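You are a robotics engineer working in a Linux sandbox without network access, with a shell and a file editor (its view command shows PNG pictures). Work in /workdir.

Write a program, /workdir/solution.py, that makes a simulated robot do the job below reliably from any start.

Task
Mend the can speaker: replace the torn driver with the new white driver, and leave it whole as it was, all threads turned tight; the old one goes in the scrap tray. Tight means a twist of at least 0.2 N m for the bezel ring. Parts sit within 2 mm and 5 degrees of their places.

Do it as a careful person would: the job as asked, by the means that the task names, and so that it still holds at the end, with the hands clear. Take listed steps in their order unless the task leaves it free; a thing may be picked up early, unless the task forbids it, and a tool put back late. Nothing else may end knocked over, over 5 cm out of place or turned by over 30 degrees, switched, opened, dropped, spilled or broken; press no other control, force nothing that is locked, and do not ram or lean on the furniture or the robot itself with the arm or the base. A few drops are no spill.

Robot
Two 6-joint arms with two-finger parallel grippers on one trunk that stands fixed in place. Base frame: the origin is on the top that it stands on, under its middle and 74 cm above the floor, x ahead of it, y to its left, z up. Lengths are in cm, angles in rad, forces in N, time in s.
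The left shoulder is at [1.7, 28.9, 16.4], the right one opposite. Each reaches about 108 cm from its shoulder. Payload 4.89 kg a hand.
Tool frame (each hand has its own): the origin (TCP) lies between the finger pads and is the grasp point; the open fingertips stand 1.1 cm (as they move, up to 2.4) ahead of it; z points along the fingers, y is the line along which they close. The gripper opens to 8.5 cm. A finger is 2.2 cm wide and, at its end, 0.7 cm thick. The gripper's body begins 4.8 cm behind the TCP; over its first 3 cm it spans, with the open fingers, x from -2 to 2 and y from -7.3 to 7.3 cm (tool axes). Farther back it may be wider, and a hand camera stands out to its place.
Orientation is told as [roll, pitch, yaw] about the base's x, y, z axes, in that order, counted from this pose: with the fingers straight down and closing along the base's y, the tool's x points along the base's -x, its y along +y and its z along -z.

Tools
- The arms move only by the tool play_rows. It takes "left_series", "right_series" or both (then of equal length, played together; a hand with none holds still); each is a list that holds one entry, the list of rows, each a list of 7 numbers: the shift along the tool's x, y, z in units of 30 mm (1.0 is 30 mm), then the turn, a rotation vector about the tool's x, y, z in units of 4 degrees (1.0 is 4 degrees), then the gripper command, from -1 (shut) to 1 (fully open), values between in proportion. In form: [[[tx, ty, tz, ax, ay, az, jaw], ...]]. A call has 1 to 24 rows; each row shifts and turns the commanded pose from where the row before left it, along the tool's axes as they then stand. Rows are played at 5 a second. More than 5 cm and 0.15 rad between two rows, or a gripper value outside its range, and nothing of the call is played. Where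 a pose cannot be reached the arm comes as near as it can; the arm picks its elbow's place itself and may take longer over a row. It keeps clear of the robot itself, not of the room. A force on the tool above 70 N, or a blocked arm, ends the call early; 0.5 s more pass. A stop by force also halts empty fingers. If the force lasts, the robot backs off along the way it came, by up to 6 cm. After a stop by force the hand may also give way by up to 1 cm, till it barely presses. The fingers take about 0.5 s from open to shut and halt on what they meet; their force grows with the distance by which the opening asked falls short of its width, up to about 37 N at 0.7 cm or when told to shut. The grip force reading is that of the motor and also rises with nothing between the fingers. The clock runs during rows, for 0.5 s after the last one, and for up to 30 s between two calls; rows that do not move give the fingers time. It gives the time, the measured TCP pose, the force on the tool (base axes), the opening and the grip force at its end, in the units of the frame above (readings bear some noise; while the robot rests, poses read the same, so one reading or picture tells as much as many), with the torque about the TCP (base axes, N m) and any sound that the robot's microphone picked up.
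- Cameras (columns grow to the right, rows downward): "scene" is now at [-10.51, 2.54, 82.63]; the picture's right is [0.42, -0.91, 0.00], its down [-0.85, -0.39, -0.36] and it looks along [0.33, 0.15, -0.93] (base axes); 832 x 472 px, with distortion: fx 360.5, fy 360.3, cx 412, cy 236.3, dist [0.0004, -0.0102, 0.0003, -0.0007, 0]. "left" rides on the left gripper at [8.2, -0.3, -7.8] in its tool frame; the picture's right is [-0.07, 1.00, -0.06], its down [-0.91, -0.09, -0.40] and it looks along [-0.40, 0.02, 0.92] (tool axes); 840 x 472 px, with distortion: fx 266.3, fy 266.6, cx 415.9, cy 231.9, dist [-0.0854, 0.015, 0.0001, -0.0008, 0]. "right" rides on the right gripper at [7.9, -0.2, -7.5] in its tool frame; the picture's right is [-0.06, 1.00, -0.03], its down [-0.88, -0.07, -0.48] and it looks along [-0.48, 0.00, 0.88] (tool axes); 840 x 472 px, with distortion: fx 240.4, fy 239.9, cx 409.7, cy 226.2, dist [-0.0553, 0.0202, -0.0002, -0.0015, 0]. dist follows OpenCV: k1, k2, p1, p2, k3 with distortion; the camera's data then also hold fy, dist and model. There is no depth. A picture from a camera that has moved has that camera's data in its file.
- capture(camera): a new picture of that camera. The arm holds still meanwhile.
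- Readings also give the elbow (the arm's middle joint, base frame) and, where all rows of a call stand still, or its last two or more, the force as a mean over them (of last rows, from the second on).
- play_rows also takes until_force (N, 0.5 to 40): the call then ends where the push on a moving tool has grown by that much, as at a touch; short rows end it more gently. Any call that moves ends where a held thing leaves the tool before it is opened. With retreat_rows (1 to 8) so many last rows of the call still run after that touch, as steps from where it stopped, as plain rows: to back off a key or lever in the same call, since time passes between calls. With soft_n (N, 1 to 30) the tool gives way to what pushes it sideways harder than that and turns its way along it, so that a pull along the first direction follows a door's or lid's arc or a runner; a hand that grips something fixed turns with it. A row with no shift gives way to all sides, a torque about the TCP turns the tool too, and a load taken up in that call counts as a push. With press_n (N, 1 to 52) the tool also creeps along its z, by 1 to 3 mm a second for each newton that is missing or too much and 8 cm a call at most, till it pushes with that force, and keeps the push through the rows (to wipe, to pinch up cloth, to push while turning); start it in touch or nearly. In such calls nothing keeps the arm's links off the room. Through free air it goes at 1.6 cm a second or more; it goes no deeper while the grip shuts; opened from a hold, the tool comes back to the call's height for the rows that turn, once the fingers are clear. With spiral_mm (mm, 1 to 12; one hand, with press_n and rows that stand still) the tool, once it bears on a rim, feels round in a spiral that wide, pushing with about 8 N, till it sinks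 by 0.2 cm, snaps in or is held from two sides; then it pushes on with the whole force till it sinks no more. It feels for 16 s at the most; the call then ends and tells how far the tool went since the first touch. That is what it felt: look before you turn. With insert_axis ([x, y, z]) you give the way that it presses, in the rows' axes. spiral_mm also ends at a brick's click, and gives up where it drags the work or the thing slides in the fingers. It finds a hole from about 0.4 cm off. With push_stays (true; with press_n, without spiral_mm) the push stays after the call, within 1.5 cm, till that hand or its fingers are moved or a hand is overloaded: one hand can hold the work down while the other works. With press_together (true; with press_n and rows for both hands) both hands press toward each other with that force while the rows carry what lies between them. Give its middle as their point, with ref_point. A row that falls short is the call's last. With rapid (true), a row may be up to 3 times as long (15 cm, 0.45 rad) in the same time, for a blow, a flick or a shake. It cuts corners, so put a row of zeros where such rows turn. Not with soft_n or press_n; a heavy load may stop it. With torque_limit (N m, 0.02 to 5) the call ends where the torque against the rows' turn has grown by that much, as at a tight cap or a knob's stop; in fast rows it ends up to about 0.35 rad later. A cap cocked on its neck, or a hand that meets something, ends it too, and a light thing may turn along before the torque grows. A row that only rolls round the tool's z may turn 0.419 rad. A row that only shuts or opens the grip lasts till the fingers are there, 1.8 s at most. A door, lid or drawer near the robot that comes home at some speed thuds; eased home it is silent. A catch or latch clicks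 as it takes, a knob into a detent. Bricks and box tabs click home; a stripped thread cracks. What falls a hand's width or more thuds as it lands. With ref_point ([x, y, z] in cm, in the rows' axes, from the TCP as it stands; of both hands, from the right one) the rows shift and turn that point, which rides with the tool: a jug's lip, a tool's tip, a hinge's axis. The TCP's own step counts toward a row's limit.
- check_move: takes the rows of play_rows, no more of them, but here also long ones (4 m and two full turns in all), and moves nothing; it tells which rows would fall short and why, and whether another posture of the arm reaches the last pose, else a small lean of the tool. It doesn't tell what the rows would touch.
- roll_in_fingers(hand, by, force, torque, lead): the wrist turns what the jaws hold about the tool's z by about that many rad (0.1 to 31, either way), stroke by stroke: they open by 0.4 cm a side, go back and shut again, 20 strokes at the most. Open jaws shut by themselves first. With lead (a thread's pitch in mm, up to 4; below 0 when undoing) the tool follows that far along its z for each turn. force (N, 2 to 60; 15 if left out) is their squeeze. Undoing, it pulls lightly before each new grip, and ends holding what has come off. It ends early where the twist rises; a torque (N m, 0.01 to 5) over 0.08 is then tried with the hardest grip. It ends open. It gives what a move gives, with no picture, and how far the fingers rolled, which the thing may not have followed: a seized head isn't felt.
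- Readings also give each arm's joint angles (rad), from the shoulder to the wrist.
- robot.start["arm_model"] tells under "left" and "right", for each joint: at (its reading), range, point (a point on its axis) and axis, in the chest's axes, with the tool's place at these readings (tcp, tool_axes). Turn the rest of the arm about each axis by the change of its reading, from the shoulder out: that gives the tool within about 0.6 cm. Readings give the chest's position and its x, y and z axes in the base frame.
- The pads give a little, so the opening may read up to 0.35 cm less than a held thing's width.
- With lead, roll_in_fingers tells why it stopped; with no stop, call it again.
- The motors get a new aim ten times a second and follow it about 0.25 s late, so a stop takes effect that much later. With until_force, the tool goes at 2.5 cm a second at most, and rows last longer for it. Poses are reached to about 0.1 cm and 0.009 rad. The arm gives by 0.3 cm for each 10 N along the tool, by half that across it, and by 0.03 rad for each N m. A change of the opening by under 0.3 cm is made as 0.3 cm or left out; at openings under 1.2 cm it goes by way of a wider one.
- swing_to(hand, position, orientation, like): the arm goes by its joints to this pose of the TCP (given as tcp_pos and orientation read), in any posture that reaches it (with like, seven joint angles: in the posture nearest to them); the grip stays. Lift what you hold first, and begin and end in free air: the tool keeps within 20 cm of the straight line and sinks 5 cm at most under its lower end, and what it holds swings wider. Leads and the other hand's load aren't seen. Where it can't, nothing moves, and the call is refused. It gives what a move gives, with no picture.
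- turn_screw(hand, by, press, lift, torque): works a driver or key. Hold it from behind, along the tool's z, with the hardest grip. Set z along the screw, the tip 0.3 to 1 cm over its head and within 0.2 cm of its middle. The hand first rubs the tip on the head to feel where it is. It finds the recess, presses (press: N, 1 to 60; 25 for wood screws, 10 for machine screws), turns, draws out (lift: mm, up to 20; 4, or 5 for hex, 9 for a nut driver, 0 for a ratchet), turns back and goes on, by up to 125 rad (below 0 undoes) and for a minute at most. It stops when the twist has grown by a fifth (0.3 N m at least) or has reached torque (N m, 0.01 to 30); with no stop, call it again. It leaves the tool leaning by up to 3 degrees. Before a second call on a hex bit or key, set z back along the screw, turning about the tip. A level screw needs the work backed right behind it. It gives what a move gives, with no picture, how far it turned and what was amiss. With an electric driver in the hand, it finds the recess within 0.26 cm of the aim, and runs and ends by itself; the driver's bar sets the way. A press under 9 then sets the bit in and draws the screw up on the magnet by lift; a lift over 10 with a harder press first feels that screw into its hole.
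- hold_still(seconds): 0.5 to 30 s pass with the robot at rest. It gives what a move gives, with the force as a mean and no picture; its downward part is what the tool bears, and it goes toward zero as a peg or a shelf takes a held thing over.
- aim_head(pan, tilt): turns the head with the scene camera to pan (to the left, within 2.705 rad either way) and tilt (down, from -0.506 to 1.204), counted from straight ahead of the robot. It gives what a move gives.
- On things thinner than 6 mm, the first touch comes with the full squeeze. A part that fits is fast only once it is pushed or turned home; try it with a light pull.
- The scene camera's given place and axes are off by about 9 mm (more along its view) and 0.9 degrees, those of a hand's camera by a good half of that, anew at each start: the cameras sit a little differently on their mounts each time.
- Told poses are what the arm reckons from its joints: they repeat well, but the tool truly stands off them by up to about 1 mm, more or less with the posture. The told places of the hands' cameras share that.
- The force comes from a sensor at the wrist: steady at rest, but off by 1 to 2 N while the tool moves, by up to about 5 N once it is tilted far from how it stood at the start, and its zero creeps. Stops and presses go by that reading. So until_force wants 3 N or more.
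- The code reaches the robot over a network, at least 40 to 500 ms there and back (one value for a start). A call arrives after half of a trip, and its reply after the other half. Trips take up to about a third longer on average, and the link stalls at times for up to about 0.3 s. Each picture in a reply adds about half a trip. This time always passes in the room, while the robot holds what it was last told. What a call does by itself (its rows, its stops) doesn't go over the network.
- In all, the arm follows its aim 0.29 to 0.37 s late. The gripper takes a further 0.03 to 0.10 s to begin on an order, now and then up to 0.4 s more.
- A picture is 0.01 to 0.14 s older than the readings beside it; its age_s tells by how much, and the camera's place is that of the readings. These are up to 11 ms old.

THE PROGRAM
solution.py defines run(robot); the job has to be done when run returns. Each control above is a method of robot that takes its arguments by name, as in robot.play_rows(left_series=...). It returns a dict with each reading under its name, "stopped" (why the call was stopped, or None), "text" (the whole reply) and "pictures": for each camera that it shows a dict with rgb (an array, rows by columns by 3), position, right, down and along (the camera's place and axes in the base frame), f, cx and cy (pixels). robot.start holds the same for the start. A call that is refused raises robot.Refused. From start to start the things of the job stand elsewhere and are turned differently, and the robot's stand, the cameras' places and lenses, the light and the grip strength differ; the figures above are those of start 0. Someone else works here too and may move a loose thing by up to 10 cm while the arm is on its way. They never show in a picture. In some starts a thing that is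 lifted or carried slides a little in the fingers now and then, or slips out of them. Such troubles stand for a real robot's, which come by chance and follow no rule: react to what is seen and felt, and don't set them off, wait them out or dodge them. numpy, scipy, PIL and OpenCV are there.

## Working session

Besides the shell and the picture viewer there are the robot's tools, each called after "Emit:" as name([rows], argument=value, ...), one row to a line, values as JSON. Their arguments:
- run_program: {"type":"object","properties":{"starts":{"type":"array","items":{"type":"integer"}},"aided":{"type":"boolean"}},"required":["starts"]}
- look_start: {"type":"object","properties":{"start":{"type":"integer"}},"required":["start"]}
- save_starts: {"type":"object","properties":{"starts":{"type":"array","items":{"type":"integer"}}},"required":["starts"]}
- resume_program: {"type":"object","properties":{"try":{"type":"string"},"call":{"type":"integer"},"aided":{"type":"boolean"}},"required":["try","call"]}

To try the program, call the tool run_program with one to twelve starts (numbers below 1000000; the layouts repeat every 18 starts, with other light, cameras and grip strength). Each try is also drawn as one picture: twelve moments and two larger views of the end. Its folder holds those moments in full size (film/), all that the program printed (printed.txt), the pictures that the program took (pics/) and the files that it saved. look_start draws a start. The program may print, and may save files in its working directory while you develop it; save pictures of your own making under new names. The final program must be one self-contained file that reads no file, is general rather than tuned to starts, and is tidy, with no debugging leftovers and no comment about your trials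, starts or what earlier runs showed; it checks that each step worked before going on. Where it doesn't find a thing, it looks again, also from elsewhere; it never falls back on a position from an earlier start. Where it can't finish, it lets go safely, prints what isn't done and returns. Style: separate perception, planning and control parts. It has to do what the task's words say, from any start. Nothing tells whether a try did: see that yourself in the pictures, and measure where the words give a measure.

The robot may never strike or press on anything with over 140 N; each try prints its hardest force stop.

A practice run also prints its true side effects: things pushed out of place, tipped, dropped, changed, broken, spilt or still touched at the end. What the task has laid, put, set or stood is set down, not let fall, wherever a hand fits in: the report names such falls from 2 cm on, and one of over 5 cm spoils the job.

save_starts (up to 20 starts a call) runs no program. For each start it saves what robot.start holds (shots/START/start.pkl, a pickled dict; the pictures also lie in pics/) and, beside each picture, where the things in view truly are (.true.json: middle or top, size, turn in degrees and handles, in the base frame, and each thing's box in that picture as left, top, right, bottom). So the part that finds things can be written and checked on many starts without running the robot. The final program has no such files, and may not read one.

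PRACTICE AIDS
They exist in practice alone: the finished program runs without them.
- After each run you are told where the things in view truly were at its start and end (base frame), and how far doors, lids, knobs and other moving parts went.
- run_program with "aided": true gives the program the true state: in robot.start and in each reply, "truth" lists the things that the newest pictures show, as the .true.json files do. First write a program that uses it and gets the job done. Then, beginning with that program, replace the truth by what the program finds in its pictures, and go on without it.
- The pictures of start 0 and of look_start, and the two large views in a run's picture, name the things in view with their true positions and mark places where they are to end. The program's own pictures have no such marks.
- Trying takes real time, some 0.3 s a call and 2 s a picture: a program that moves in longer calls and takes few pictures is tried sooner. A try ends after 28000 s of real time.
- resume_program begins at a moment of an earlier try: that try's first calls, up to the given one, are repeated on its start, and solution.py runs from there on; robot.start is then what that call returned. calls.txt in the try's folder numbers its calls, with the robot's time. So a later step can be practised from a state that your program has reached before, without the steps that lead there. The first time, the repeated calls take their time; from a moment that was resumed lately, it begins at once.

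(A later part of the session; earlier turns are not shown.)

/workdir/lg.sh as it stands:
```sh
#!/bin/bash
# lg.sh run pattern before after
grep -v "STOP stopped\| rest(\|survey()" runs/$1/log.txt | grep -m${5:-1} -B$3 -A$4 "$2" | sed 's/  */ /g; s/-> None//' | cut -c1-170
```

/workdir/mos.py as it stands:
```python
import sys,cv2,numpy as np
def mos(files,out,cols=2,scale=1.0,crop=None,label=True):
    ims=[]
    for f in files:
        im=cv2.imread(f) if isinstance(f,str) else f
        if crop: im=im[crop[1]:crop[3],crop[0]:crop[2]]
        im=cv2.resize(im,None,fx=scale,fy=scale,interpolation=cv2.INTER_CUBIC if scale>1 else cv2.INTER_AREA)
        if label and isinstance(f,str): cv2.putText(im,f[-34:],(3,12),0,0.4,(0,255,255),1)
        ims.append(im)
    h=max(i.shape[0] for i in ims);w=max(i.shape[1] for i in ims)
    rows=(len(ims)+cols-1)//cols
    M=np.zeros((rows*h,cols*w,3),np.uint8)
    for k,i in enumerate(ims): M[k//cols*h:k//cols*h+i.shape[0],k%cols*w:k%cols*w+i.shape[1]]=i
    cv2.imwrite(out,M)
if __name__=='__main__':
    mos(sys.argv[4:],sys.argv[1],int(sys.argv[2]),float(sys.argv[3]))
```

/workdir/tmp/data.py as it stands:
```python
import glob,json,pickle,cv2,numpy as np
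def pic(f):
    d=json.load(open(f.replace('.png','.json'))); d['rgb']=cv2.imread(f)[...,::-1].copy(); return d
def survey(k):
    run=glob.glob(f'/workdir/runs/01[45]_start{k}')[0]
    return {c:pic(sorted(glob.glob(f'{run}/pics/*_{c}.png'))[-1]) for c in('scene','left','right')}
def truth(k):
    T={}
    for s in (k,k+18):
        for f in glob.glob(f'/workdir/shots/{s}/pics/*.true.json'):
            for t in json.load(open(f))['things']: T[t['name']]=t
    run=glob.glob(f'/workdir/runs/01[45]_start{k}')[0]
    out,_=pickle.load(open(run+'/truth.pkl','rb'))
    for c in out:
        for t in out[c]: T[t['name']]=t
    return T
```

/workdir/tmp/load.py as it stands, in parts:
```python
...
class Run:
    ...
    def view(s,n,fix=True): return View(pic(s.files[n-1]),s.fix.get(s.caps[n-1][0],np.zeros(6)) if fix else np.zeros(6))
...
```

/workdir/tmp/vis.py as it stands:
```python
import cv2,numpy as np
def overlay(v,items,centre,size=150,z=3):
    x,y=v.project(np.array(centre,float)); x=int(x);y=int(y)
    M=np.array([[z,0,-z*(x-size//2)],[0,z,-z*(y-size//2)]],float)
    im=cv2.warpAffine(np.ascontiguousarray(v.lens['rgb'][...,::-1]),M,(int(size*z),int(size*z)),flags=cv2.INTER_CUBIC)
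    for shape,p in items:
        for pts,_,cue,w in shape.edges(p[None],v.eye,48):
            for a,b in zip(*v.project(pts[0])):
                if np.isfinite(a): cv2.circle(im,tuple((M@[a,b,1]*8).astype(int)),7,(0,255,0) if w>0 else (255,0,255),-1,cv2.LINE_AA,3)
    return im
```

Emit:
run_program(starts=[172,173,174,175,176,177,178,179,180,181,182,183], aided=true)

```text
start 172: the program ran to its end; ended at 673 s after 391 calls; force stops 0; side effects: none; picture: runs/044_start172/film.png
truly, at the start (base frame, cm): can speaker middle [19.1, 3.4, 2.4], turned 121.0 degrees; white driver middle [17.8, -11.3, 0.8], turned 12.0 degrees; domed grille middle [19.1, 3.4, 6.4], turned 121.0 degrees; bezel ring middle [19.1, 3.4, 5.8], turned 121.0 degrees; scrap top [9.0, 17.3, -0.1], turned 116.0 degrees
truly, at the end (base frame, cm): can speaker middle [19.0, 3.4, 2.4], turned 121.0 degrees; domed grille middle [19.0, 3.5, 6.4], turned 121.0 degrees; bezel ring middle [19.0, 3.4, 5.8], turned -133.0 degrees; torn driver middle [9.0, 17.6, 1.2], turned 122.0 degrees; scrap top [9.0, 17.3, -0.1], turned 116.0 degrees; spares board middle [11.3, -23.1, 0.0], turned 69.0 degrees; scrap tray middle [9.0, 17.3, 0.5], turned 116.0 degrees
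Trouble: the bezel ring slipped out of the fingers
Trouble: the white driver is not between the left hand's fingers
Trouble: the left hand was held up (stopped in row 3 (left hand): the held thing left the tool; the commanded pose is now the measured one)
The speaker is mended.

start 173: the program ran to its end; ended at 697 s after 396 calls; force stops 0; side effects: none; picture: runs/044_start173/film.png
truly, at the start (base frame, cm): can speaker middle [17.0, -12.8, 2.9], turned -110.0 degrees; white driver middle [13.1, -0.7, 1.1], turned 0.0 degrees; domed grille middle [17.0, -12.8, 7.4], turned -110.0 degrees; bezel ring middle [17.0, -12.8, 6.9], turned 44.0 degrees; scrap top [10.1, -28.1, 0.1], turned -90.0 degrees; leaflet middle [39.0, -12.1, 12.7], turned -99.0 degrees; scrap tray middle [10.1, -28.1, 0.6], turned -90.0 degrees
truly, at the end (base frame, cm): can speaker middle [17.1, -12.7, 2.9], turned -111.0 degrees; domed grille middle [17.2, -12.7, 7.4], turned -107.0 degrees; bezel ring middle [17.1, -12.7, 6.8], turned 81.0 degrees; torn driver middle [10.1, -25.7, 1.5], turned -110.0 degrees; scrap top [10.1, -28.1, 0.1], turned -90.0 degrees; leaflet middle [39.0, -12.1, 12.7], turned -99.0 degrees; spares board middle [18.0, 19.8, 0.1], turned -81.0 degrees; scrap tray middle [10.1, -28.1, 0.6], turned -90.0 degrees
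The speaker is mended.

start 174: the program ran to its end; ended at 802 s after 430 calls; force stops 0; side effects: none; picture: runs/044_start174/film.png
truly, at the start (base frame, cm): can speaker middle [13.9, 3.3, 2.1], turned -15.0 degrees; white driver middle [13.9, 15.5, 1.5], turned 144.0 degrees; domed grille middle [13.9, 3.3, 6.1], turned -15.0 degrees; bezel ring middle [13.9, 3.3, 5.5], turned -15.0 degrees; scrap top [9.4, -17.8, -0.3], turned -97.0 degrees; leaflet middle [33.5, -1.3, 11.6], turned -89.0 degrees
truly, at the end (base frame, cm): can speaker middle [13.8, 3.4, 2.1], turned -19.0 degrees; domed grille middle [13.7, 3.4, 6.1], turned -24.0 degrees; bezel ring middle [13.8, 3.4, 5.5], turned 20.0 degrees; torn driver middle [9.7, -18.1, 0.9], turned -25.0 degrees; scrap top [9.4, -17.8, -0.3], turned -97.0 degrees; leaflet middle [33.5, -1.3, 11.6], turned -89.0 degrees; scrap tray middle [9.4, -17.8, 0.2], turned -97.0 degrees; spares board middle [5.7, 20.5, -0.3], turned -87.0 degrees
The speaker is mended.

start 175: the program ran to its end; ended at 766 s after 421 calls; force stops 0; side effects: none; picture: runs/044_start175/film.png
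truly, at the start (base frame, cm): can speaker middle [2.9, 11.5, 3.0], turned 112.0 degrees; white driver middle [1.3, -20.4, 2.1], turned 155.0 degrees; domed grille middle [2.9, 11.5, 7.4], turned 112.0 degrees; bezel ring middle [2.9, 11.5, 6.8], turned -125.0 degrees; scrap top [13.5, 28.1, 0.2], turned 93.0 degrees
truly, at the end (base frame, cm): can speaker middle [3.1, 11.5, 3.0], turned 114.0 degrees; domed grille middle [3.1, 11.4, 7.4], turned 116.0 degrees; bezel ring middle [3.1, 11.5, 6.8], turned -143.0 degrees; torn driver middle [13.5, 26.0, 1.6], turned 112.0 degrees; scrap top [13.5, 28.1, 0.2], turned 93.0 degrees; full-range driver middle [26.5, -37.8, 1.3], turned 67.0 degrees; spares board middle [10.0, -17.0, 0.3], turned 83.0 degrees; scrap tray middle [13.5, 28.1, 0.8], turned 93.0 degrees
The speaker is mended.

start 176: the program ran to its end; ended at 831 s after 438 calls; force stops 0; side effects: none; picture: runs/044_start176/film.png
truly, at the start (base frame, cm): white driver middle [4.7, -25.7, 2.1], turned -9.0 degrees; domed grille middle [10.4, 1.4, 7.4], turned 98.0 degrees; bezel ring middle [10.4, 1.4, 6.8], turned 98.0 degrees; scrap top [6.6, 15.4, 0.2], turned 101.0 degrees; full-range driver middle [30.1, -49.2, 1.3], turned 57.0 degrees
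truly, at the end (base frame, cm): can speaker middle [10.3, 1.4, 3.0], turned 98.0 degrees; domed grille middle [10.4, 1.5, 7.4], turned 97.0 degrees; bezel ring middle [10.3, 1.4, 6.8], turned 105.0 degrees; torn driver middle [6.6, 15.3, 1.6], turned 11.0 degrees; scrap top [6.6, 15.4, 0.2], turned 101.0 degrees; spares board middle [12.0, -25.6, 0.3], turned 98.0 degrees; scrap tray middle [6.6, 15.4, 0.8], turned 101.0 degrees
The speaker is mended.

start 177: the program ran to its end; ended at 583 s after 224 calls; force stops 0; side effects: none; picture: runs/044_start177/film.png
truly, at the start (base frame, cm): can speaker middle [8.6, -12.6, 2.1], turned -147.0 degrees; white driver middle [15.1, -0.5, 0.5], turned 114.0 degrees; domed grille middle [8.6, -12.6, 6.0], turned -147.0 degrees; bezel ring middle [8.6, -12.6, 5.5], turned 22.0 degrees; scrap top [14.3, -27.6, -0.4], turned -51.0 degrees; leaflet middle [36.4, -3.9, 11.8], turned -96.0 degrees; scrap tray middle [14.3, -27.6, 0.2], turned -51.0 degrees
truly, at the end (base frame, cm): can speaker middle [21.0, 8.0, 2.1], turned -143.0 degrees; white driver middle [15.1, -0.5, 0.5], turned 114.0 degrees; domed grille middle [25.0, 20.0, -0.1], turned -143.0 degrees; bezel ring middle [20.7, -5.5, 0.5], turned 23.0 degrees; torn driver middle [22.7, -10.3, 0.9], turned -71.0 degrees; scrap top [14.2, -27.9, -0.4], turned -50.0 degrees; leaflet middle [36.4, -3.9, 11.8], turned -96.0 degrees; scrap tray middle [14.2, -27.9, 0.2], turned -50.0 degrees; spares board middle [9.8, 21.8, -0.3], turned -69.0 degrees
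Trouble: the left hand was held up (stopped in row 16 (left hand): the held thing left the tool; the commanded pose is now the measured one)
Trouble: there is no room to move the torn driver
Trouble: there is no room to move the torn driver
Trouble: there is no room to move the torn driver
Trouble: there is no room to move the torn driver
Trouble: there is no room to move the torn driver
Trouble: there is no room to move the torn driver
Trouble: there is no room to move the torn driver
Trouble: there is no room to move the torn driver
Trouble: there is no room to move the torn driver
Not done: the torn driver is not in the tray; the white driver is not in the can; the speaker is not closed tight; the speaker is not back at its place

start 178: the program ran to its end; ended at 714 s after 385 calls; force stops 0; side effects: none; picture: runs/044_start178/film.png
truly, at the start (base frame, cm): can speaker middle [13.9, -3.5, 2.9], turned 48.0 degrees; white driver middle [2.3, -15.1, 1.1], turned 127.0 degrees; domed grille middle [13.9, -3.5, 7.3], turned 48.0 degrees; bezel ring middle [13.9, -3.5, 6.6], turned 48.0 degrees; scrap top [15.3, 17.8, 0.1], turned 90.0 degrees
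truly, at the end (base frame, cm): can speaker middle [14.0, -3.6, 2.9], turned 47.0 degrees; domed grille middle [14.0, -3.7, 7.3], turned 47.0 degrees; bezel ring middle [14.0, -3.6, 6.6], turned 35.0 degrees; torn driver middle [15.1, 15.3, 1.5], turned 47.0 degrees; scrap top [15.3, 17.8, 0.1], turned 90.0 degrees; scrap tray middle [15.3, 17.8, 0.7], turned 90.0 degrees; spares board middle [12.4, -22.6, 0.2], turned 83.0 degrees
The speaker is mended.

start 179: the program ran to its end; ended at 703 s after 359 calls; force stops 0; side effects: none; picture: runs/044_start179/film.png
truly, at the start (base frame, cm): can speaker middle [24.0, 5.0, 2.3], turned -117.0 degrees; white driver middle [27.3, 11.1, 0.7], turned 72.0 degrees; domed grille middle [24.0, 5.0, 6.6], turned -117.0 degrees; bezel ring middle [24.0, 5.0, 6.0], turned -44.0 degrees; scrap top [15.8, -9.4, -0.3], turned -89.0 degrees; leaflet middle [44.9, 3.9, 11.9], turned -106.0 degrees
truly, at the end (base frame, cm): can speaker middle [24.0, 5.0, 2.3], turned -115.0 degrees; domed grille middle [24.0, 5.1, 6.6], turned -114.0 degrees; bezel ring middle [24.0, 5.0, 6.0], turned -22.0 degrees; torn driver middle [16.0, -9.7, 1.1], turned -116.0 degrees; scrap top [15.8, -9.4, -0.3], turned -89.0 degrees; leaflet middle [44.9, 3.9, 11.9], turned -106.0 degrees; scrap tray middle [15.8, -9.4, 0.3], turned -89.0 degrees; spares board middle [21.3, 30.0, -0.3], turned -81.0 degrees
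The speaker is mended.

start 180: the program ran to its end; ended at 856 s after 443 calls; force stops 0; side effects: none; picture: runs/044_start180/film.png
truly, at the start (base frame, cm): can speaker middle [12.6, -0.5, 2.9], turned 111.0 degrees; white driver middle [3.9, -26.5, 2.2], turned 177.0 degrees; domed grille middle [12.7, -0.5, 6.9], turned 111.0 degrees; bezel ring middle [12.6, -0.5, 6.3], turned 111.0 degrees; scrap top [4.7, 19.8, 0.4], turned 97.0 degrees; full-range driver middle [27.1, -42.6, 1.3], turned 61.0 degrees
truly, at the end (base frame, cm): can speaker middle [12.6, -0.5, 2.9], turned 101.0 degrees; domed grille middle [12.6, -0.6, 6.9], turned 100.0 degrees; bezel ring middle [12.6, -0.5, 6.3], turned -149.0 degrees; torn driver middle [4.5, 19.9, 1.7], turned 121.0 degrees; scrap top [4.7, 19.8, 0.4], turned 97.0 degrees; spares board middle [11.7, -22.9, 0.4], turned 78.0 degrees; full-range driver middle [27.1, -42.6, 1.3], turned 61.0 degrees; scrap tray middle [4.7, 19.8, 0.9], turned 97.0 degrees
Trouble: the white driver is not between the left hand's fingers
The speaker is mended.

start 181: the program ran to its end; ended at 800 s after 429 calls; force stops 0; side effects: none; picture: runs/044_start181/film.png
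truly, at the start (base frame, cm): can speaker middle [12.3, -4.3, 2.4], turned 67.0 degrees; white driver middle [-0.3, -12.3, 1.7], turned -153.0 degrees; domed grille middle [12.3, -4.3, 6.3], turned 67.0 degrees; bezel ring middle [12.3, -4.3, 5.7], turned 67.0 degrees; scrap top [12.4, 20.3, 0.0], turned 118.0 degrees
truly, at the end (base frame, cm): can speaker middle [12.2, -4.2, 2.4], turned 55.0 degrees; domed grille middle [12.2, -4.2, 6.3], turned 57.0 degrees; bezel ring middle [12.2, -4.2, 5.7], turned 159.0 degrees; torn driver middle [12.6, 20.2, 1.2], turned 78.0 degrees; scrap top [12.4, 20.3, 0.0], turned 118.0 degrees; scrap tray middle [12.4, 20.3, 0.5], turned 118.0 degrees; full-range driver middle [22.0, -38.9, 0.8], turned 95.0 degrees
Trouble: the white driver is not where it was
The speaker is mended.

start 182: the program ran to its end; ended at 860 s after 391 calls; force stops 0; side effects: cs scrap was pushed out of place; picture: runs/044_start182/film.png
truly, at the start (base frame, cm): can speaker middle [17.2, 3.0, 2.4], turned -117.0 degrees; white driver middle [18.1, 15.2, 0.9], turned -115.0 degrees; domed grille middle [17.2, 3.0, 6.3], turned -117.0 degrees; bezel ring middle [17.2, 3.0, 5.7], turned -117.0 degrees; scrap top [12.9, -10.4, 0.0], turned -67.0 degrees; leaflet middle [44.2, 11.0, 11.9], turned -88.0 degrees; spares board middle [23.3, 36.8, 0.1], turned -126.0 degrees
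truly, at the end (base frame, cm): can speaker middle [17.2, 3.1, 2.4], turned -118.0 degrees; white driver middle [38.5, 33.1, 1.3], turned 10.0 degrees; domed grille middle [23.1, 8.1, 0.3], turned -118.0 degrees; bezel ring middle [23.0, -4.1, 0.8], turned 52.0 degrees; torn driver middle [7.2, -7.8, 1.3], turned -93.0 degrees; scrap top [8.0, -8.0, 0.0], turned -60.0 degrees; leaflet middle [44.2, 11.0, 11.9], turned -88.0 degrees; spares board middle [23.3, 36.8, 0.1], turned -126.0 degrees; scrap tray middle [8.0, -8.0, 0.6], turned -60.0 degrees
Trouble: the right hand was held up (stopped in row 13 (right hand): the held thing left the tool; the commanded pose is now the measured one)
Trouble: the white driver is not between the right hand's fingers
Trouble: the white driver is not where it was
Trouble: the right hand was held up (stopped in row 10 (right hand): the force on the tool changed by as much as was asked; the commanded pose now lies on the row's line, as far along as the tool got)
Trouble: the white driver is not between the left hand's fingers
Trouble: the right hand was held up (stopped in row 10 (right hand): the force on the tool changed by as much as was asked; the commanded pose now lies on the row's line, as far along as the tool got)
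Trouble: the white driver is not between the right hand's fingers
Trouble: the right hand was held up (stopped in row 3 (right hand): the held thing left the tool; the commanded pose is now the measured one)
Trouble: the right hand was held up (stopped in row 10 (right hand): the force on the tool changed by as much as was asked; the commanded pose now lies on the row's line, as far along as the tool got)
Trouble: the left hand was held up (stopped in row 10 (left hand): the force on the tool changed by as much as was asked; the commanded pose now lies on the row's line, as far along as the tool got)
Not done: the white driver is not in the can; the speaker is not closed tight

start 183: the program ran to its end; ended at 700 s after 390 calls; force stops 0; side effects: none; picture: runs/044_start183/film.png
truly, at the start (base frame, cm): can speaker middle [20.5, 15.4, 2.9], turned -71.0 degrees; white driver middle [24.1, 4.0, 1.2], turned -98.0 degrees; domed grille middle [20.5, 15.4, 7.1], turned -71.0 degrees; bezel ring middle [20.5, 15.4, 6.5], turned 83.0 degrees; scrap top [15.7, -9.9, 0.2], turned -78.0 degrees; leaflet middle [46.2, 6.1, 12.7], turned -95.0 degrees; full-range driver middle [17.2, 52.8, 1.2], turned -86.0 degrees; scrap tray middle [15.7, -9.9, 0.8], turned -78.0 degrees
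truly, at the end (base frame, cm): can speaker middle [20.5, 15.4, 2.9], turned -72.0 degrees; domed grille middle [20.5, 15.4, 7.1], turned -75.0 degrees; bezel ring middle [20.5, 15.4, 6.5], turned 142.0 degrees; torn driver middle [15.6, -8.7, 1.6], turned -71.0 degrees; scrap top [15.8, -9.9, 0.2], turned -78.0 degrees; leaflet middle [46.2, 6.1, 12.7], turned -95.0 degrees; scrap tray middle [15.8, -9.9, 0.8], turned -78.0 degrees; spares board middle [22.4, 29.9, 0.4], turned -81.0 degrees
The speaker is mended.
```

```bash
cd /workdir && ./lg.sh 044_start177 "left the tool" 14 26; echo ======; grep -v "STOP stopped\| rest(\|survey()" runs/044_start182/log.txt | sed 's/  */ /g; s/-> None//' | grep -n "truth\|FAIL\|take(\|anywhere\|lower\|Vise" | cut -c1-190
```

```text
 373.3 #168 go(right [ 30. -16. 36. -0. 0.5])  
 373.3 #169 truth domed grille [25.0, 20.0, -0.1] yaw -143.0 tilt 0
 373.3 #170 put_aside(torn driver)
 373.3 #170 planned(torn driver [[ 14.25 -27.6 -0.21 0. 0.99] [ 13.45 -26.7 -0.21 0. 0.99] [ 15.05 -28.5 -0.21 0. 0.99]] [[13. 8. -0.61 0. 0.99] [13. 10. -0.61 0. 0.99] [
 373.3 #170 move(torn driver Carry(left* t0 5>5 [ 13.45 -26.7 -0.21]))
 373.3 #170 take(Carry(left* t0 5>5 [ 13.45 -26.7 -0.21]) torn driver)
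 378.1 #171 go(right [ 7. -5. 60. 1.2 0. ])  
 378.1 #171 reach_for(left torn driver 0.09 0.00)
 382.0 #173 go(left [23.49 8.24 12.96 0.09 0. ])  
 382.0 #174 sight(torn driver)
 382.0 #174 look can pic 36 moved [-0.01 -0.08 0. ] err [-0.01 -0.06 0.09] score 0.93
 392.1 #180 shut_on(left torn driver)  w 4.29 [20.92 7.88 7.38 0.08 -0.01] [0.4 0.5 0.4]
 393.8 #181 set_down(Carry(left* t0 5>5 [ 13.45 -26.7 -0.21]))
 393.8 #181 go(right [ 7. -5. 60. 1.2 0. ])  
 397.8 #182 FAIL go(left [ 13.38 -26.77 7.33 0.09 -0.01]) the left hand was held up (stopped in row 16 (left hand): the held thing left the tool; the commanded pose is no
 397.8 #182 recover()
 397.8 #182 note_loss()
 397.8 #182 -> True 
 397.8 #182 withdraw()
 397.8 #182 back_off(left)
 402.5 #184 go(left [30. 16. 36. 0. 0.5])  
 404.2 #185 back_off(right)
 407.4 #186 go(right [ 30. -16. 36. -0. 0.5])  
 407.4 #187 truth bezel ring [20.7, -5.5, 0.5] yaw 23.0 tilt 0
 407.4 #187 truth torn driver [22.7, -10.3, 0.9] yaw -71.0 tilt 63
 407.4 #187 truth scrap tray [14.2, -27.9, 0.2] yaw -50.0 tilt 0
 410.3 #189 go(left [24. 4. 30. -0.6 0.4])  
 412.7 #191 go(left [30. 16. 36. 0. 0.5])  
 414.7 #192 go(right [24. -4. 30. 0.6 0.4])  
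 417.1 #194 go(right [ 30. -16. 36. -0. 0.5])  
 418.6 #195 go(left [30. 26. 31. 0.3 0.4])  
 420.7 #197 go(left [30. 16. 36. 0. 0.5])  
 422.3 #198 go(right [ 30. -26. 31. -0.3 0.4])  
 424.3 #200 go(right [ 30. -16. 36. -0. 0.5])  
 426.1 #201 go(left [36. 12. 34. 0. 0.])  
 428.3 #203 go(left [30. 16. 36. 0. 0.5])  
 430.1 #204 go(right [ 36. -12. 34. -0. 0.])  
 432.2 #206 go(right [ 30. -16. 36. -0. 0.5])  
 432.2 #206 anywhere torn driver pic 37 8 Lying [23.47 -9.74 -0.61 0.59 0.99] err [0.77 0.56 1.69] 19s
 432.2 #206 put_aside(torn driver)
 432.2 #206 FAIL planned(torn driver [[ 14.25 -27.6 -0.21 0. 0.99] [ 13.45 -26.7 -0.21 0. 0.99] [ 15.05 -28.5 -0.21 0. 0.99]] [[13. 8. -0.61 0. 0.99] [13. 6. -0.61 0. 0.9
======
57: 127.9 #60 Vise(right t63 y-70 -110..-30)
105: 296.4 #133 truth bezel ring [17.2, 3.0, 11.9] yaw 42.0 tilt 1
112: 308.3 #137 lower([22.62 -3.93 2.2 -0.35 -0.37]) -> 0.04 
116: 318.8 #144 truth bezel ring [23.0, -4.1, 0.8] yaw 52.0 tilt 0
120: 318.8 #145 take(Carry(left t0 0>0 [23. 8. -0.48]) grille)
130: 350.4 #160 lower([22.97 8.03 1.84 0. -0. ]) -> 0.09 
134: 359.2 #166 truth domed grille [23.1, 8.1, 0.3] yaw -118.0 tilt 0
138: 359.2 #167 take(Carry(left t0 0>0 [ 13.05 -10.35 -0.08]) torn driver)
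148: 388.5 #181 lower([ 13.05 -10.42 4.08 0. -0. ]) -> 0.05 
152: 397.5 #187 truth torn driver [13.0, -10.4, 1.3] yaw -122.0 tilt 0
154: 397.5 #188 take(Carry(right t0 -5>-5 [17.2 3.05 3.36]) white driver)
162: 417.1 #196 FAIL go(right [19.66 2.83 13.09 -0.09 0. ]) the right hand was held up (stopped in row 13 (right hand): the held thing left the tool; the commanded pose is now the measured o
171: 421.5 #199 truth white driver [38.5, 33.1, 1.3] yaw 10.0 tilt 63
184: 449.5 #218 anywhere white driver pic 39 8 Lying [ 18.4 -13.36 -0.08 -0.5 0.99] err [-20.1 -46.46 1.82] 16s
189: 449.5 #218 take(Carry(right t0 -20>-20 [19. 14. -0.48]) white driver)
193: 477.8 #223 FAIL shut_on(right white driver) the white driver is not between the right hand's fingers
202: 484.1 #227 truth torn driver [10.9, -9.0, 1.3] yaw -120.0 tilt 0
203: 484.1 #227 truth scrap tray [10.5, -9.0, 0.6] yaw -67.0 tilt 0
217: 512.6 #246 anywhere torn driver pic 47 8 Round [10.05 -9.65 -0.08 0. 0.99] err [-0.85 -0.65 -0.08] 0s
218: 512.6 #246 anywhere white driver pic 47 8 Round [13.6 -6.16 -0.08 0. 0.99] err [-24.9 -39.26 1.82] 20s
220: 512.6 #246 take(Carry(left t0 25>25 [17.2 3.05 3.36]) white driver)
226: 533.4 #249 FAIL sight(white driver) the white driver is not where it was
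247: 567.8 #272 anywhere white driver pic 56 8 Lying [12.6 -6.06 -0.08 0.38 0.99] err [-25.9 -39.16 1.82] 21s
252: 567.8 #272 take(Carry(right t-24 31>35 [21. 16. -0.48]) white driver)
256: 607.1 #276 FAIL reach_for(right white driver 0.55 -0.42) the right hand was held up (stopped in row 10 (right hand): the force on the tool changed by as much as was asked; the commanded
269: 613.7 #281 take(Carry(left t-24 31>40 [23. 16. -0.48]) white driver)
273: 641.8 #289 FAIL shut_on(left white driver) the white driver is not between the left hand's fingers
282: 648.9 #293 truth torn driver [9.6, -8.7, 1.3] yaw -99.0 tilt 0
295: 676.8 #312 anywhere white driver pic 66 8 Lying [ 16.3 -11.06 -0.08 -0.2 0.99] err [-22.2 -44.16 1.82] 21s
300: 676.8 #312 take(Carry(right t0 -21>-20 [19. 14. -0.48]) white driver)
304: 706.1 #316 FAIL reach_for(right white driver -0.37 0.00) the right hand was held up (stopped in row 10 (right hand): the force on the tool changed by as much as was asked; the commanded
317: 712.4 #321 take(Carry(right t-12 -10>-10 [19. 14. -0.48]) white driver)
321: 732.1 #329 FAIL shut_on(right white driver) the white driver is not between the right hand's fingers
327: 733.5 #330 FAIL back_off(right) the right hand was held up (stopped in row 3 (right hand): the held thing left the tool; the commanded pose is now the measured one)
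336: 742.0 #334 truth torn driver [7.2, -7.8, 1.3] yaw -93.0 tilt 0
337: 742.0 #334 truth scrap tray [8.0, -7.9, 0.6] yaw -60.0 tilt 0
351: 770.1 #353 anywhere torn driver pic 76 8 Round [ 6.12 -8.35 -0.08 0. 0.99] err [-1.08 -0.55 -0.08] 0s
352: 770.1 #353 anywhere white driver pic 76 8 Lying [14.1 -9.96 -0.08 -0.5 0.99] err [-24.4 -43.06 1.82] 16s
357: 770.1 #353 take(Carry(right t0 -35>-35 [17. 12. -0.48]) white driver)
361: 796.5 #357 FAIL reach_for(right white driver -0.61 0.00) the right hand was held up (stopped in row 10 (right hand): the force on the tool changed by as much as was asked; the commanded
382: 830.7 #380 anywhere torn driver pic 84 8 Round [ 6.33 -8.26 -0.08 0. 0.99] err [-0.87 -0.46 -0.08] 0s
387: 830.7 #380 take(Carry(left* t0 -39>-40 [23. 16. -0.48]) white driver)
391: 848.3 #385 FAIL reach_for(left white driver -0.67 0.00) the left hand was held up (stopped in row 10 (left hand): the force on the tool changed by as much as was asked; the commanded po
```

```bash
cd /workdir && cat tmp/load.py; cat tmp/t9.py; echo ----; cat tmp/t10.py; grep -h "anywhere" runs/0*/log.txt | wc -l; grep "anywhere" runs/0*/log.txt | sed 's/  */ /g; s/runs.//; s/.log.txt//' | cut -c1-150
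```

```text
import sys,time,glob; sys.path[:0]=['/workdir/tmp','/workdir']
from data import *
from mos import mos
from vis import overlay
for _f in sorted(glob.glob('/workdir/src/[0-9]*.py')): exec(compile(open(_f).read(),_f,'exec'))
np.set_printoptions(precision=2,suppress=True,linewidth=200)
BYNAME={t.name:t for t in (TRAY,BOARD,CAN,WHITE_DRIVER,BRASS_DRIVER,LEAFLET,RING,GRILLE,TORN_DRIVER)}
def world_of(k):
    a,b,c,d=pickle.load(open('/workdir/tmp/worlds.pkl','rb'))[k]
    return World(a,b,c,{BYNAME[n]:p for n,p in d.items()})
TN={'can':'can speaker','grille':'domed grille','brass driver':'full-range driver'}
class Run:
    def __init__(s,d):
        s.d=d if d.startswith('/') else '/workdir/runs/'+d; s.looks,s.caps=pickle.load(open(s.d+'/looks.pkl','rb'))[:2]
        s.files=[f for f in sorted(glob.glob(s.d+'/pics/*.png')) if not f.split('/')[-1].startswith('000')]
        s.files=s.files[len(s.files)-len(s.caps):]
        s.fix={}
        for l in s.looks:
            p=json.load(open(s.files[l['n']-1].replace('.png','.json'))); A=np.array([p['right'],p['down'],p['along']]).T
            s.fix[s.caps[l['n']-1][0]]=np.r_[Rotation.from_matrix(A.T@l['axes']).as_rotvec(),A.T@(l['eye']-p['position'])]
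    def view(s,n,fix=True): return View(pic(s.files[n-1]),s.fix.get(s.caps[n-1][0],np.zeros(6)) if fix else np.zeros(6))
    def foot(s,n,name):
        t=s.caps[n-1][1][TN.get(name,name)]; return np.r_[t['centre'][:2],t['foot_top_z'][0]]
exec(open('tmp/load.py').read())
def world_at(r,n,skip):
    g=[x for x in r.looks if x['name']=='can' and x['n']<n][-1]['guess']; w=World(g[2],g[4],stack=[]); V=[r.view(n),r.view(n+1)]
    for th in (TRAY,BOARD): w.places[th]=find_on_table(V,w,th)
    w.places={a:b for a,b in w.places.items() if b is not None}
    for th in (CAN,*PARTS):
        if th is not skip: w.places[th]=w.standing(r.foot(n,th.name))
    return w
_am=agreed_match; F=[]
def kind(s): return 'side' if s.lean else 'face' if s.grip_radius else 'up'
def agreed_match(*a): x=_am(*a); F.append((x[1],kind(a[1]),x[0])); return x
ims=[]; D=(TORN_DRIVER,WHITE_DRIVER)
CASES=(('039_start150',49,8,D),('039_start158',36,7,D),('037_start142',40,8,D),('037_start144',37,8,D),('037_start146',45,8,D),('037_start147',37,6,D),('038_start141',37,8,D),('038_start148',49,8,D))
for s,n,m,parts in CASES[int(sys.argv[1])::2]:
    r=Run(s); V=[r.view(n+i) for i in range(m)]
    for part in parts:
        w=world_at(r,n,part); t=r.foot(n,part.name); F.clear(); t0=time.time(); w.last_seen[part]=t+[4,3,0]; f=find_strayed(V,w,part)
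        top=lambda c:max([x[0] for x in F if c(x)],default=0)
        print(s[-3:],part.name[:5],r.caps[n-1][1][TN.get(part.name,part.name)]['tilt'],f[1] is not None and (kind(f[0]),(f[1][:2]-t[:2])),*['%s %.2f/%.2f'%(k,top(lambda x:x[1]==k and distance(x[2],t)<3),top(lambda x:x[1]==k and distance(x[2],t)>3)) for k in ('up','side','face')],'%.0fs'%(time.time()-t0))
----
exec(open('tmp/load.py').read())
r=Run('043_start160'); print(r.caps[29][2], r.caps[29][3])
ims=[overlay(r.view(30),[],[15,-6,5],160,4),overlay(r.view(29),[],[15,-6,4],320,2)]
mos(ims,'tmp/a.png',2)
85
038_start141: 403.4 #211 anywhere torn driver pic 37 8 Lying [ 16.51 -11.46 -0.62 -0.1 0.98] err [ 0.81 -0.26 1.68] 39s
038_start141: 511.8 #267 anywhere white driver pic 49 8 Lying [21.14 -1.08 -0.62 2.2 0.98] err [-0.56 0.72 1.08] 30s
038_start144: 423.2 #226 anywhere torn driver pic 37 8 Lying [21. 12.74 -0.12 -1.51 1.02] err [ 0.2 -0.66 1.28] 21s
038_start144: 547.2 #289 anywhere white driver pic 49 8 Lying [12.89 -9.32 -0.12 1.16 1.02] err [0.39 0.58 0.88] 16s
038_start146: 380.0 #225 anywhere white driver pic 39 8 Lying [15.69 13.44 -0.35 -0.38 0.98] err [ 0.89 -0.06 0.85] 25s
038_start147: 376.2 #207 anywhere torn driver pic 37 8 Lying [25.21 -4.25 -0.07 -1.1 1.06] err [ 0.51 -0.65 1.73] 22s
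038_start148: 391.1 #205 anywhere torn driver pic 37 8 Lying [17.45 23.11 -0.52 -0.69 1.01] err [ 0.85 -0.69 1.28] 39s
038_start148: 511.7 #270 anywhere white driver pic 49 8 Lying [24.96 -7.14 -0.52 0.41 1.01] err [0.86 0.36 1.58] 31s
039_start135: 574.9 #311 anywhere bezel ring pic 50 8 Round [21.87 11.3 -0.69 0. 0.97] err [-0.13 -0. 0.01] 1s
039_start150: 381.4 #219 anywhere white driver pic 40 8 Round [ 11.07 -16.52 0.17 0. 1.03] err [ 0.07 -0.12 -0.03] 14s
039_start150: 438.0 #252 anywhere white driver pic 49 8 Lying [14.36 13.27 -0.33 -2.14 1.03] err [-0.04 24.17 -0.53] 15s
039_start153: 175.4 #86 anywhere white driver pic 26 8 Round [15.8 -9.8 -0.7 0. 0.97] err [-0. 0.1 -0. ] 37s
039_start158: 406.7 #201 anywhere torn driver pic 36 7 Round [16.85 -0.02 3.51 0.01 1.11] err [ 7.25 -3.52 3.71] 13s
039_start158: 463.2 #230 anywhere torn driver pic 44 7 Round [16.85 -0.02 3.51 0.01 1.11] err [ 7.25 -3.52 3.71] 12s
039_start158: 516.7 #259 anywhere torn driver pic 52 7 Round [16.85 -0.02 3.51 0.01 1.11] err [ 7.25 -3.52 3.71] 13s
039_start158: 570.0 #287 anywhere torn driver pic 60 7 Round [16.85 -0.02 3.51 0.01 1.11] err [ 7.25 -3.52 3.71] 12s
039_start158: 624.0 #316 anywhere torn driver pic 68 7 Round [16.85 -0.02 3.51 0.01 1.11] err [ 7.25 -3.52 3.71] 13s
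039_start158: 678.9 #345 anywhere torn driver pic 76 7 Round [16.85 -0.02 3.51 0.01 1.11] err [ 7.25 -3.52 3.71] 15s
039_start158: 734.5 #372 anywhere torn driver pic 84 7 Round [16.85 -0.22 3.81 0.01 1.11] err [ 7.25 -3.72 4.01] 15s
039_start158: 789.0 #401 anywhere torn driver pic 92 7 Round [10. 3.54 -0.23 0. 1.11] err [ 0.4 0.04 -0.03] 22s
039_start158: 837.4 #418 anywhere torn driver pic 99 7 Round [16.85 -0.22 3.81 0.01 1.11] err [ 7.25 -3.72 4.01] 14s
040_start158: 500.6 #238 anywhere torn driver pic 44 7 Round [ 23.33 -12.19 -0.25 0. 1.11] err [ 0.13 0.01 -0.05] 15s
040_start158: 579.7 #275 anywhere torn driver pic 52 7 Round [ 6.17 15.67 0.15 0. 1.11] err [-0.43 0.27 -0.05] 0s
041_start146: 332.5 #197 anywhere torn driver pic 36 8 Lying [13.51 10.52 -0.36 0.93 0.98] err [0.61 0.62 1.54] 15s
041_start146: 405.8 #239 anywhere torn driver pic 45 8 Round [ 12.62 -11.9 0.04 0. 0.98] err [-0.28 0.2 1.54] 0s
041_start146: 454.0 #274 anywhere white driver pic 54 8 Lying [12.71 11.61 -0.36 -0.79 0.98] err [ 0.71 -0.39 1.44] 24s
041_start146: 510.4 #302 anywhere white driver pic 63 8 Lying [12.71 11.61 -0.36 -0.79 0.98] err [ 0.71 -0.39 1.44] 15s
041_start146: 584.1 #341 anywhere white driver pic 72 8 Round [21.23 15.98 -0.36 0. 0.98] err [0.23 0.08 0.04] 16s
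041_start147: 399.3 #227 anywhere white driver pic 40 8 Lying [25.11 3.45 -0.07 -1.48 1.06] err [ 0.11 -0.65 1.63] 28s
041_start147: 459.1 #253 anywhere white driver pic 49 8 Lying [25.11 3.45 -0.07 -1.48 1.06] err [ 0.11 -0.65 1.63] 35s
041_start147: 534.8 #295 anywhere white driver pic 58 8 Round [27.03 3.99 -0.07 0. 1.06] err [-0.07 -0.01 0.03] 22s
041_start149: 384.0 #221 anywhere white driver pic 40 7 Lying [ 11.59 -16.29 0.79 -0.18 1.14] err [ 0.89 -0.29 1.49] 20s
041_start151: 371.1 #208 anywhere white driver pic 39 8 Lying [19.88 23.74 0.07 -0.86 1.09] err [ 0.48 -0.86 1.67] 17s
041_start151: 430.4 #236 anywhere white driver pic 48 8 Lying [19.88 23.74 0.07 -0.93 1.09] err [ 0.48 -0.86 1.67] 25s
041_start151: 509.5 #277 anywhere white driver pic 57 8 Round [ 22.97 -16. -0.83 0. 1.09] err [-0.03 -0.1 -0.03] 31s
041_start154: 371.8 #208 anywhere white driver pic 39 8 Round [ 9.14 -8.27 -0.55 0. 1.01] err [ 0.14 0.03 -0.05] 18s
041_start154: 436.4 #245 anywhere white driver pic 48 8 Lying [13.29 -8.06 -0.55 0.04 1.01] err [0.89 0.04 1.55] 30s
041_start154: 495.8 #271 anywhere white driver pic 57 8 Lying [13.29 -8.06 -0.55 0.04 1.01] err [0.89 0.04 1.55] 21s
041_start154: 567.8 #310 anywhere white driver pic 66 8 Round [27.02 3.93 -0.55 0. 1.01] err [ 0.12 0.03 -0.05] 15s
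041_start156: 434.8 #226 anywhere torn driver pic 37 8 Lying [ 3.78 16.14 0.24 -0.18 1. ] err [ 0.88 -0.26 1.64] 18s
041_start156: 530.1 #269 anywhere torn driver pic 46 8 Round [ 8.62 -17.02 -0.26 0. 1. ] err [-0.08 -0.32 1.74] 0s
042_start146: 372.0 #226 anywhere white driver pic 39 8 Lying [12.94 11.41 -0.36 -0.69 0.98] err [ 0.74 -0.39 1.44] 36s
042_start146: 456.7 #267 anywhere white driver pic 48 8 Round [21.72 15.43 -0.36 0. 0.98] err [ 0.12 -0.07 0.04] 15s
042_start146: 528.5 #309 anywhere white driver pic 57 8 Lying [20.96 15.57 -0.36 -1.61 0.98] err [ 0.06 -0.73 1.04] 17s
042_start146: 616.6 #350 anywhere white driver pic 66 8 Round [21.14 15.92 -0.36 0. 0.98] err [0.14 0.02 0.04] 26s
042_start146: 670.2 #382 anywhere white driver pic 75 8 Round [17.32 11.98 -0.36 0. 0.98] err [ 0.02 -0.02 0.04] 17s
042_start147: 401.9 #228 anywhere white driver pic 40 8 Lying [29.75 7.57 -0.05 -1.24 1.06] err [ 0.35 -0.73 1.85] 31s
042_start147: 492.6 #269 anywhere white driver pic 49 8 Round [23.5 3.52 -0.05 0. 1.06] err [ 0.1 -0.08 0.05] 18s
042_start147: 565.6 #309 anywhere white driver pic 58 8 Lying [21.2 4.02 -0.05 2.34 1.06] err [-0.7 0.52 1.75] 46s
042_start147: 647.2 #351 anywhere white driver pic 67 8 Lying [22.97 4. -0.05 2.34 1.06] err [-0.63 0.6 1.75] 27s
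042_start147: 732.6 #393 anywhere white driver pic 76 8 Round [23.17 4.08 -0.05 0. 1.06] err [ 0.07 -0.02 0.05] 18s
042_start149: 385.4 #219 anywhere white driver pic 40 7 Lying [ 19.31 -15.08 0.82 1.28 1.13] err [0.31 1.02 1.52] 30s
042_start149: 453.5 #255 anywhere white driver pic 48 7 Lying [15.1 -5.86 -0.08 0.86 1.13] err [0.6 0.84 1.62] 15s
042_start149: 501.9 #278 anywhere white driver pic 56 7 Lying [15.1 -5.86 -0.08 0.86 1.13] err [0.6 0.84 1.62] 19s
042_start149: 549.6 #301 anywhere white driver pic 64 7 Lying [15.1 -5.86 -0.08 0.86 1.13] err [0.6 0.84 1.62] 33s
042_start149: 600.9 #324 anywhere white driver pic 72 7 Lying [15.1 -5.86 -0.08 0.86 1.13] err [0.6 0.84 1.62] 15s
042_start149: 649.9 #347 anywhere white driver pic 80 7 Lying [15.1 -5.86 -0.08 0.86 1.13] err [0.6 0.84 1.62] 18s
042_start149: 699.2 #370 anywhere white driver pic 88 7 Lying [15.1 -5.86 -0.08 0.86 1.13] err [0.6 0.84 1.62] 13s
042_start149: 746.2 #393 anywhere white driver pic 96 7 Lying [15.1 -5.86 -0.08 0.86 1.13] err [0.6 0.84 1.62] 13s
042_start149: 793.3 #416 anywhere white driver pic 104 7 Lying [15.1 -5.86 -0.08 0.86 1.13] err [0.6 0.84 1.62] 14s
042_start149: 841.9 #439 anywhere white driver pic 112 7 Lying [15.1 -5.86 -0.08 0.86 1.13] err [0.6 0.84 1.62] 13s
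042_start149: 889.0 #462 anywhere white driver pic 120 7 Lying [15.1 -5.86 -0.08 0.86 1.13] err [0.6 0.84 1.62] 13s
042_start151: 375.3 #213 anywhere white driver pic 39 8 Lying [21.95 23.31 0.07 -1.01 1.09] err [ 0.45 -0.99 1.67] 17s
042_start151: 469.3 #257 anywhere white driver pic 48 8 Round [27.33 -8.76 -0.83 0. 1.09] err [ 5.83 -33.06 0.77] 17s
042_start151: 542.8 #294 anywhere white driver pic 57 8 Lying [20.55 20.41 0.07 -2.34 1.09] err [-0.55 -0.99 1.27] 19s
042_start154: 370.1 #207 anywhere white driver pic 39 8 Lying [ 9.34 -8.18 -0.54 -1.24 1.01] err [ 0.34 -0.68 1.06] 35s
042_start154: 456.1 #247 anywhere white driver pic 48 8 Lying [27.22 4.18 -0.54 -0.55 1.01] err [ 0.92 -0.32 1.16] 17s
042_start154: 535.7 #286 anywhere white driver pic 57 8 Round [27.04 4.02 -0.54 0. 1.01] err [ 0.14 0.12 -0.04] 49s
043_start160: 362.0 #198 anywhere can pic 31 8 Round [23.5 11.12 -0.4 0. 1.11] err [21.9 2.72 0.9 ] 28s
043_start160: 362.0 #198 anywhere bezel ring pic 31 8 Round [23.21 16.9 -0.4 0. 1.11] err [ 0.01 0. -0.1 ] 1s
043_start171: 459.3 #269 anywhere grille pic 42 8 Round [ 18.42 -16.84 -0.7 0. 0.97] err [-0.08 0.06 0. ] 2s
044_start172: 257.8 #138 anywhere bezel ring pic 30 8 Round [23.54 14.97 -0.49 0. 1.01] err [0.04 0.07 0.01] 1s
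044_start172: 366.2 #215 anywhere white driver pic 45 8 Round [11.37 -3.57 -0.49 0. 1.01] err [-0.03 0.13 0.01] 16s
044_start175: 364.0 #188 anywhere bezel ring pic 34 8 Round [21.83 -2.57 -0.2 0. 1.11] err [-0.07 -0.17 -0.1 ] 1s
044_start177: 432.2 #206 anywhere torn driver pic 37 8 Lying [23.47 -9.74 -0.61 0.59 0.99] err [0.77 0.56 1.69] 19s
044_start180: 462.7 #238 anywhere white driver pic 40 8 Round [ 9.13 -25.33 0.82 0. 1.02] err [ 0.03 -0.13 -0.08] 20s
044_start181: 432.3 #228 anywhere white driver pic 40 8 Round [ -1.9 -19.2 0.42 0. 0.98] err [0.1 0.1 0.02] 19s
044_start182: 449.5 #218 anywhere white driver pic 39 8 Lying [ 18.4 -13.36 -0.08 -0.5 0.99] err [-20.1 -46.46 1.82] 16s
044_start182: 512.6 #246 anywhere torn driver pic 47 8 Round [10.05 -9.65 -0.08 0. 0.99] err [-0.85 -0.65 -0.08] 0s
044_start182: 512.6 #246 anywhere white driver pic 47 8 Round [13.6 -6.16 -0.08 0. 0.99] err [-24.9 -39.26 1.82] 20s
044_start182: 567.8 #272 anywhere white driver pic 56 8 Lying [12.6 -6.06 -0.08 0.38 0.99] err [-25.9 -39.16 1.82] 21s
044_start182: 676.8 #312 anywhere white driver pic 66 8 Lying [ 16.3 -11.06 -0.08 -0.2 0.99] err [-22.2 -44.16 1.82] 21s
044_start182: 770.1 #353 anywhere torn driver pic 76 8 Round [ 6.12 -8.35 -0.08 0. 0.99] err [-1.08 -0.55 -0.08] 0s
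044_start182: 770.1 #353 anywhere white driver pic 76 8 Lying [14.1 -9.96 -0.08 -0.5 0.99] err [-24.4 -43.06 1.82] 16s
044_start182: 830.7 #380 anywhere torn driver pic 84 8 Round [ 6.33 -8.26 -0.08 0. 0.99] err [-0.87 -0.46 -0.08] 0s
```

```bash
cd /workdir && cat tmp/vis.py; cat > tmp/t10.py <<'E'
exec(open('tmp/load.py').read())
r=Run('044_start182')
ims=[r.view(n).rgb.clip(0,255).astype('uint8') for n in (39,40,43,45)]
mos(ims,'tmp/a.png',2)
E
python3 tmp/t10.py
```

```text
import cv2,numpy as np
def overlay(v,items,centre,size=150,z=3):
    x,y=v.project(np.array(centre,float)); x=int(x);y=int(y)
    M=np.array([[z,0,-z*(x-size//2)],[0,z,-z*(y-size//2)]],float)
    im=cv2.warpAffine(np.ascontiguousarray(v.lens['rgb'][...,::-1]),M,(int(size*z),int(size*z)),flags=cv2.INTER_CUBIC)
    for shape,p in items:
        for pts,_,cue,w in shape.edges(p[None],v.eye,48):
            for a,b in zip(*v.project(pts[0])):
                if np.isfinite(a): cv2.circle(im,tuple((M@[a,b,1]*8).astype(int)),7,(0,255,0) if w>0 else (255,0,255),-1,cv2.LINE_AA,3)
    return im
```

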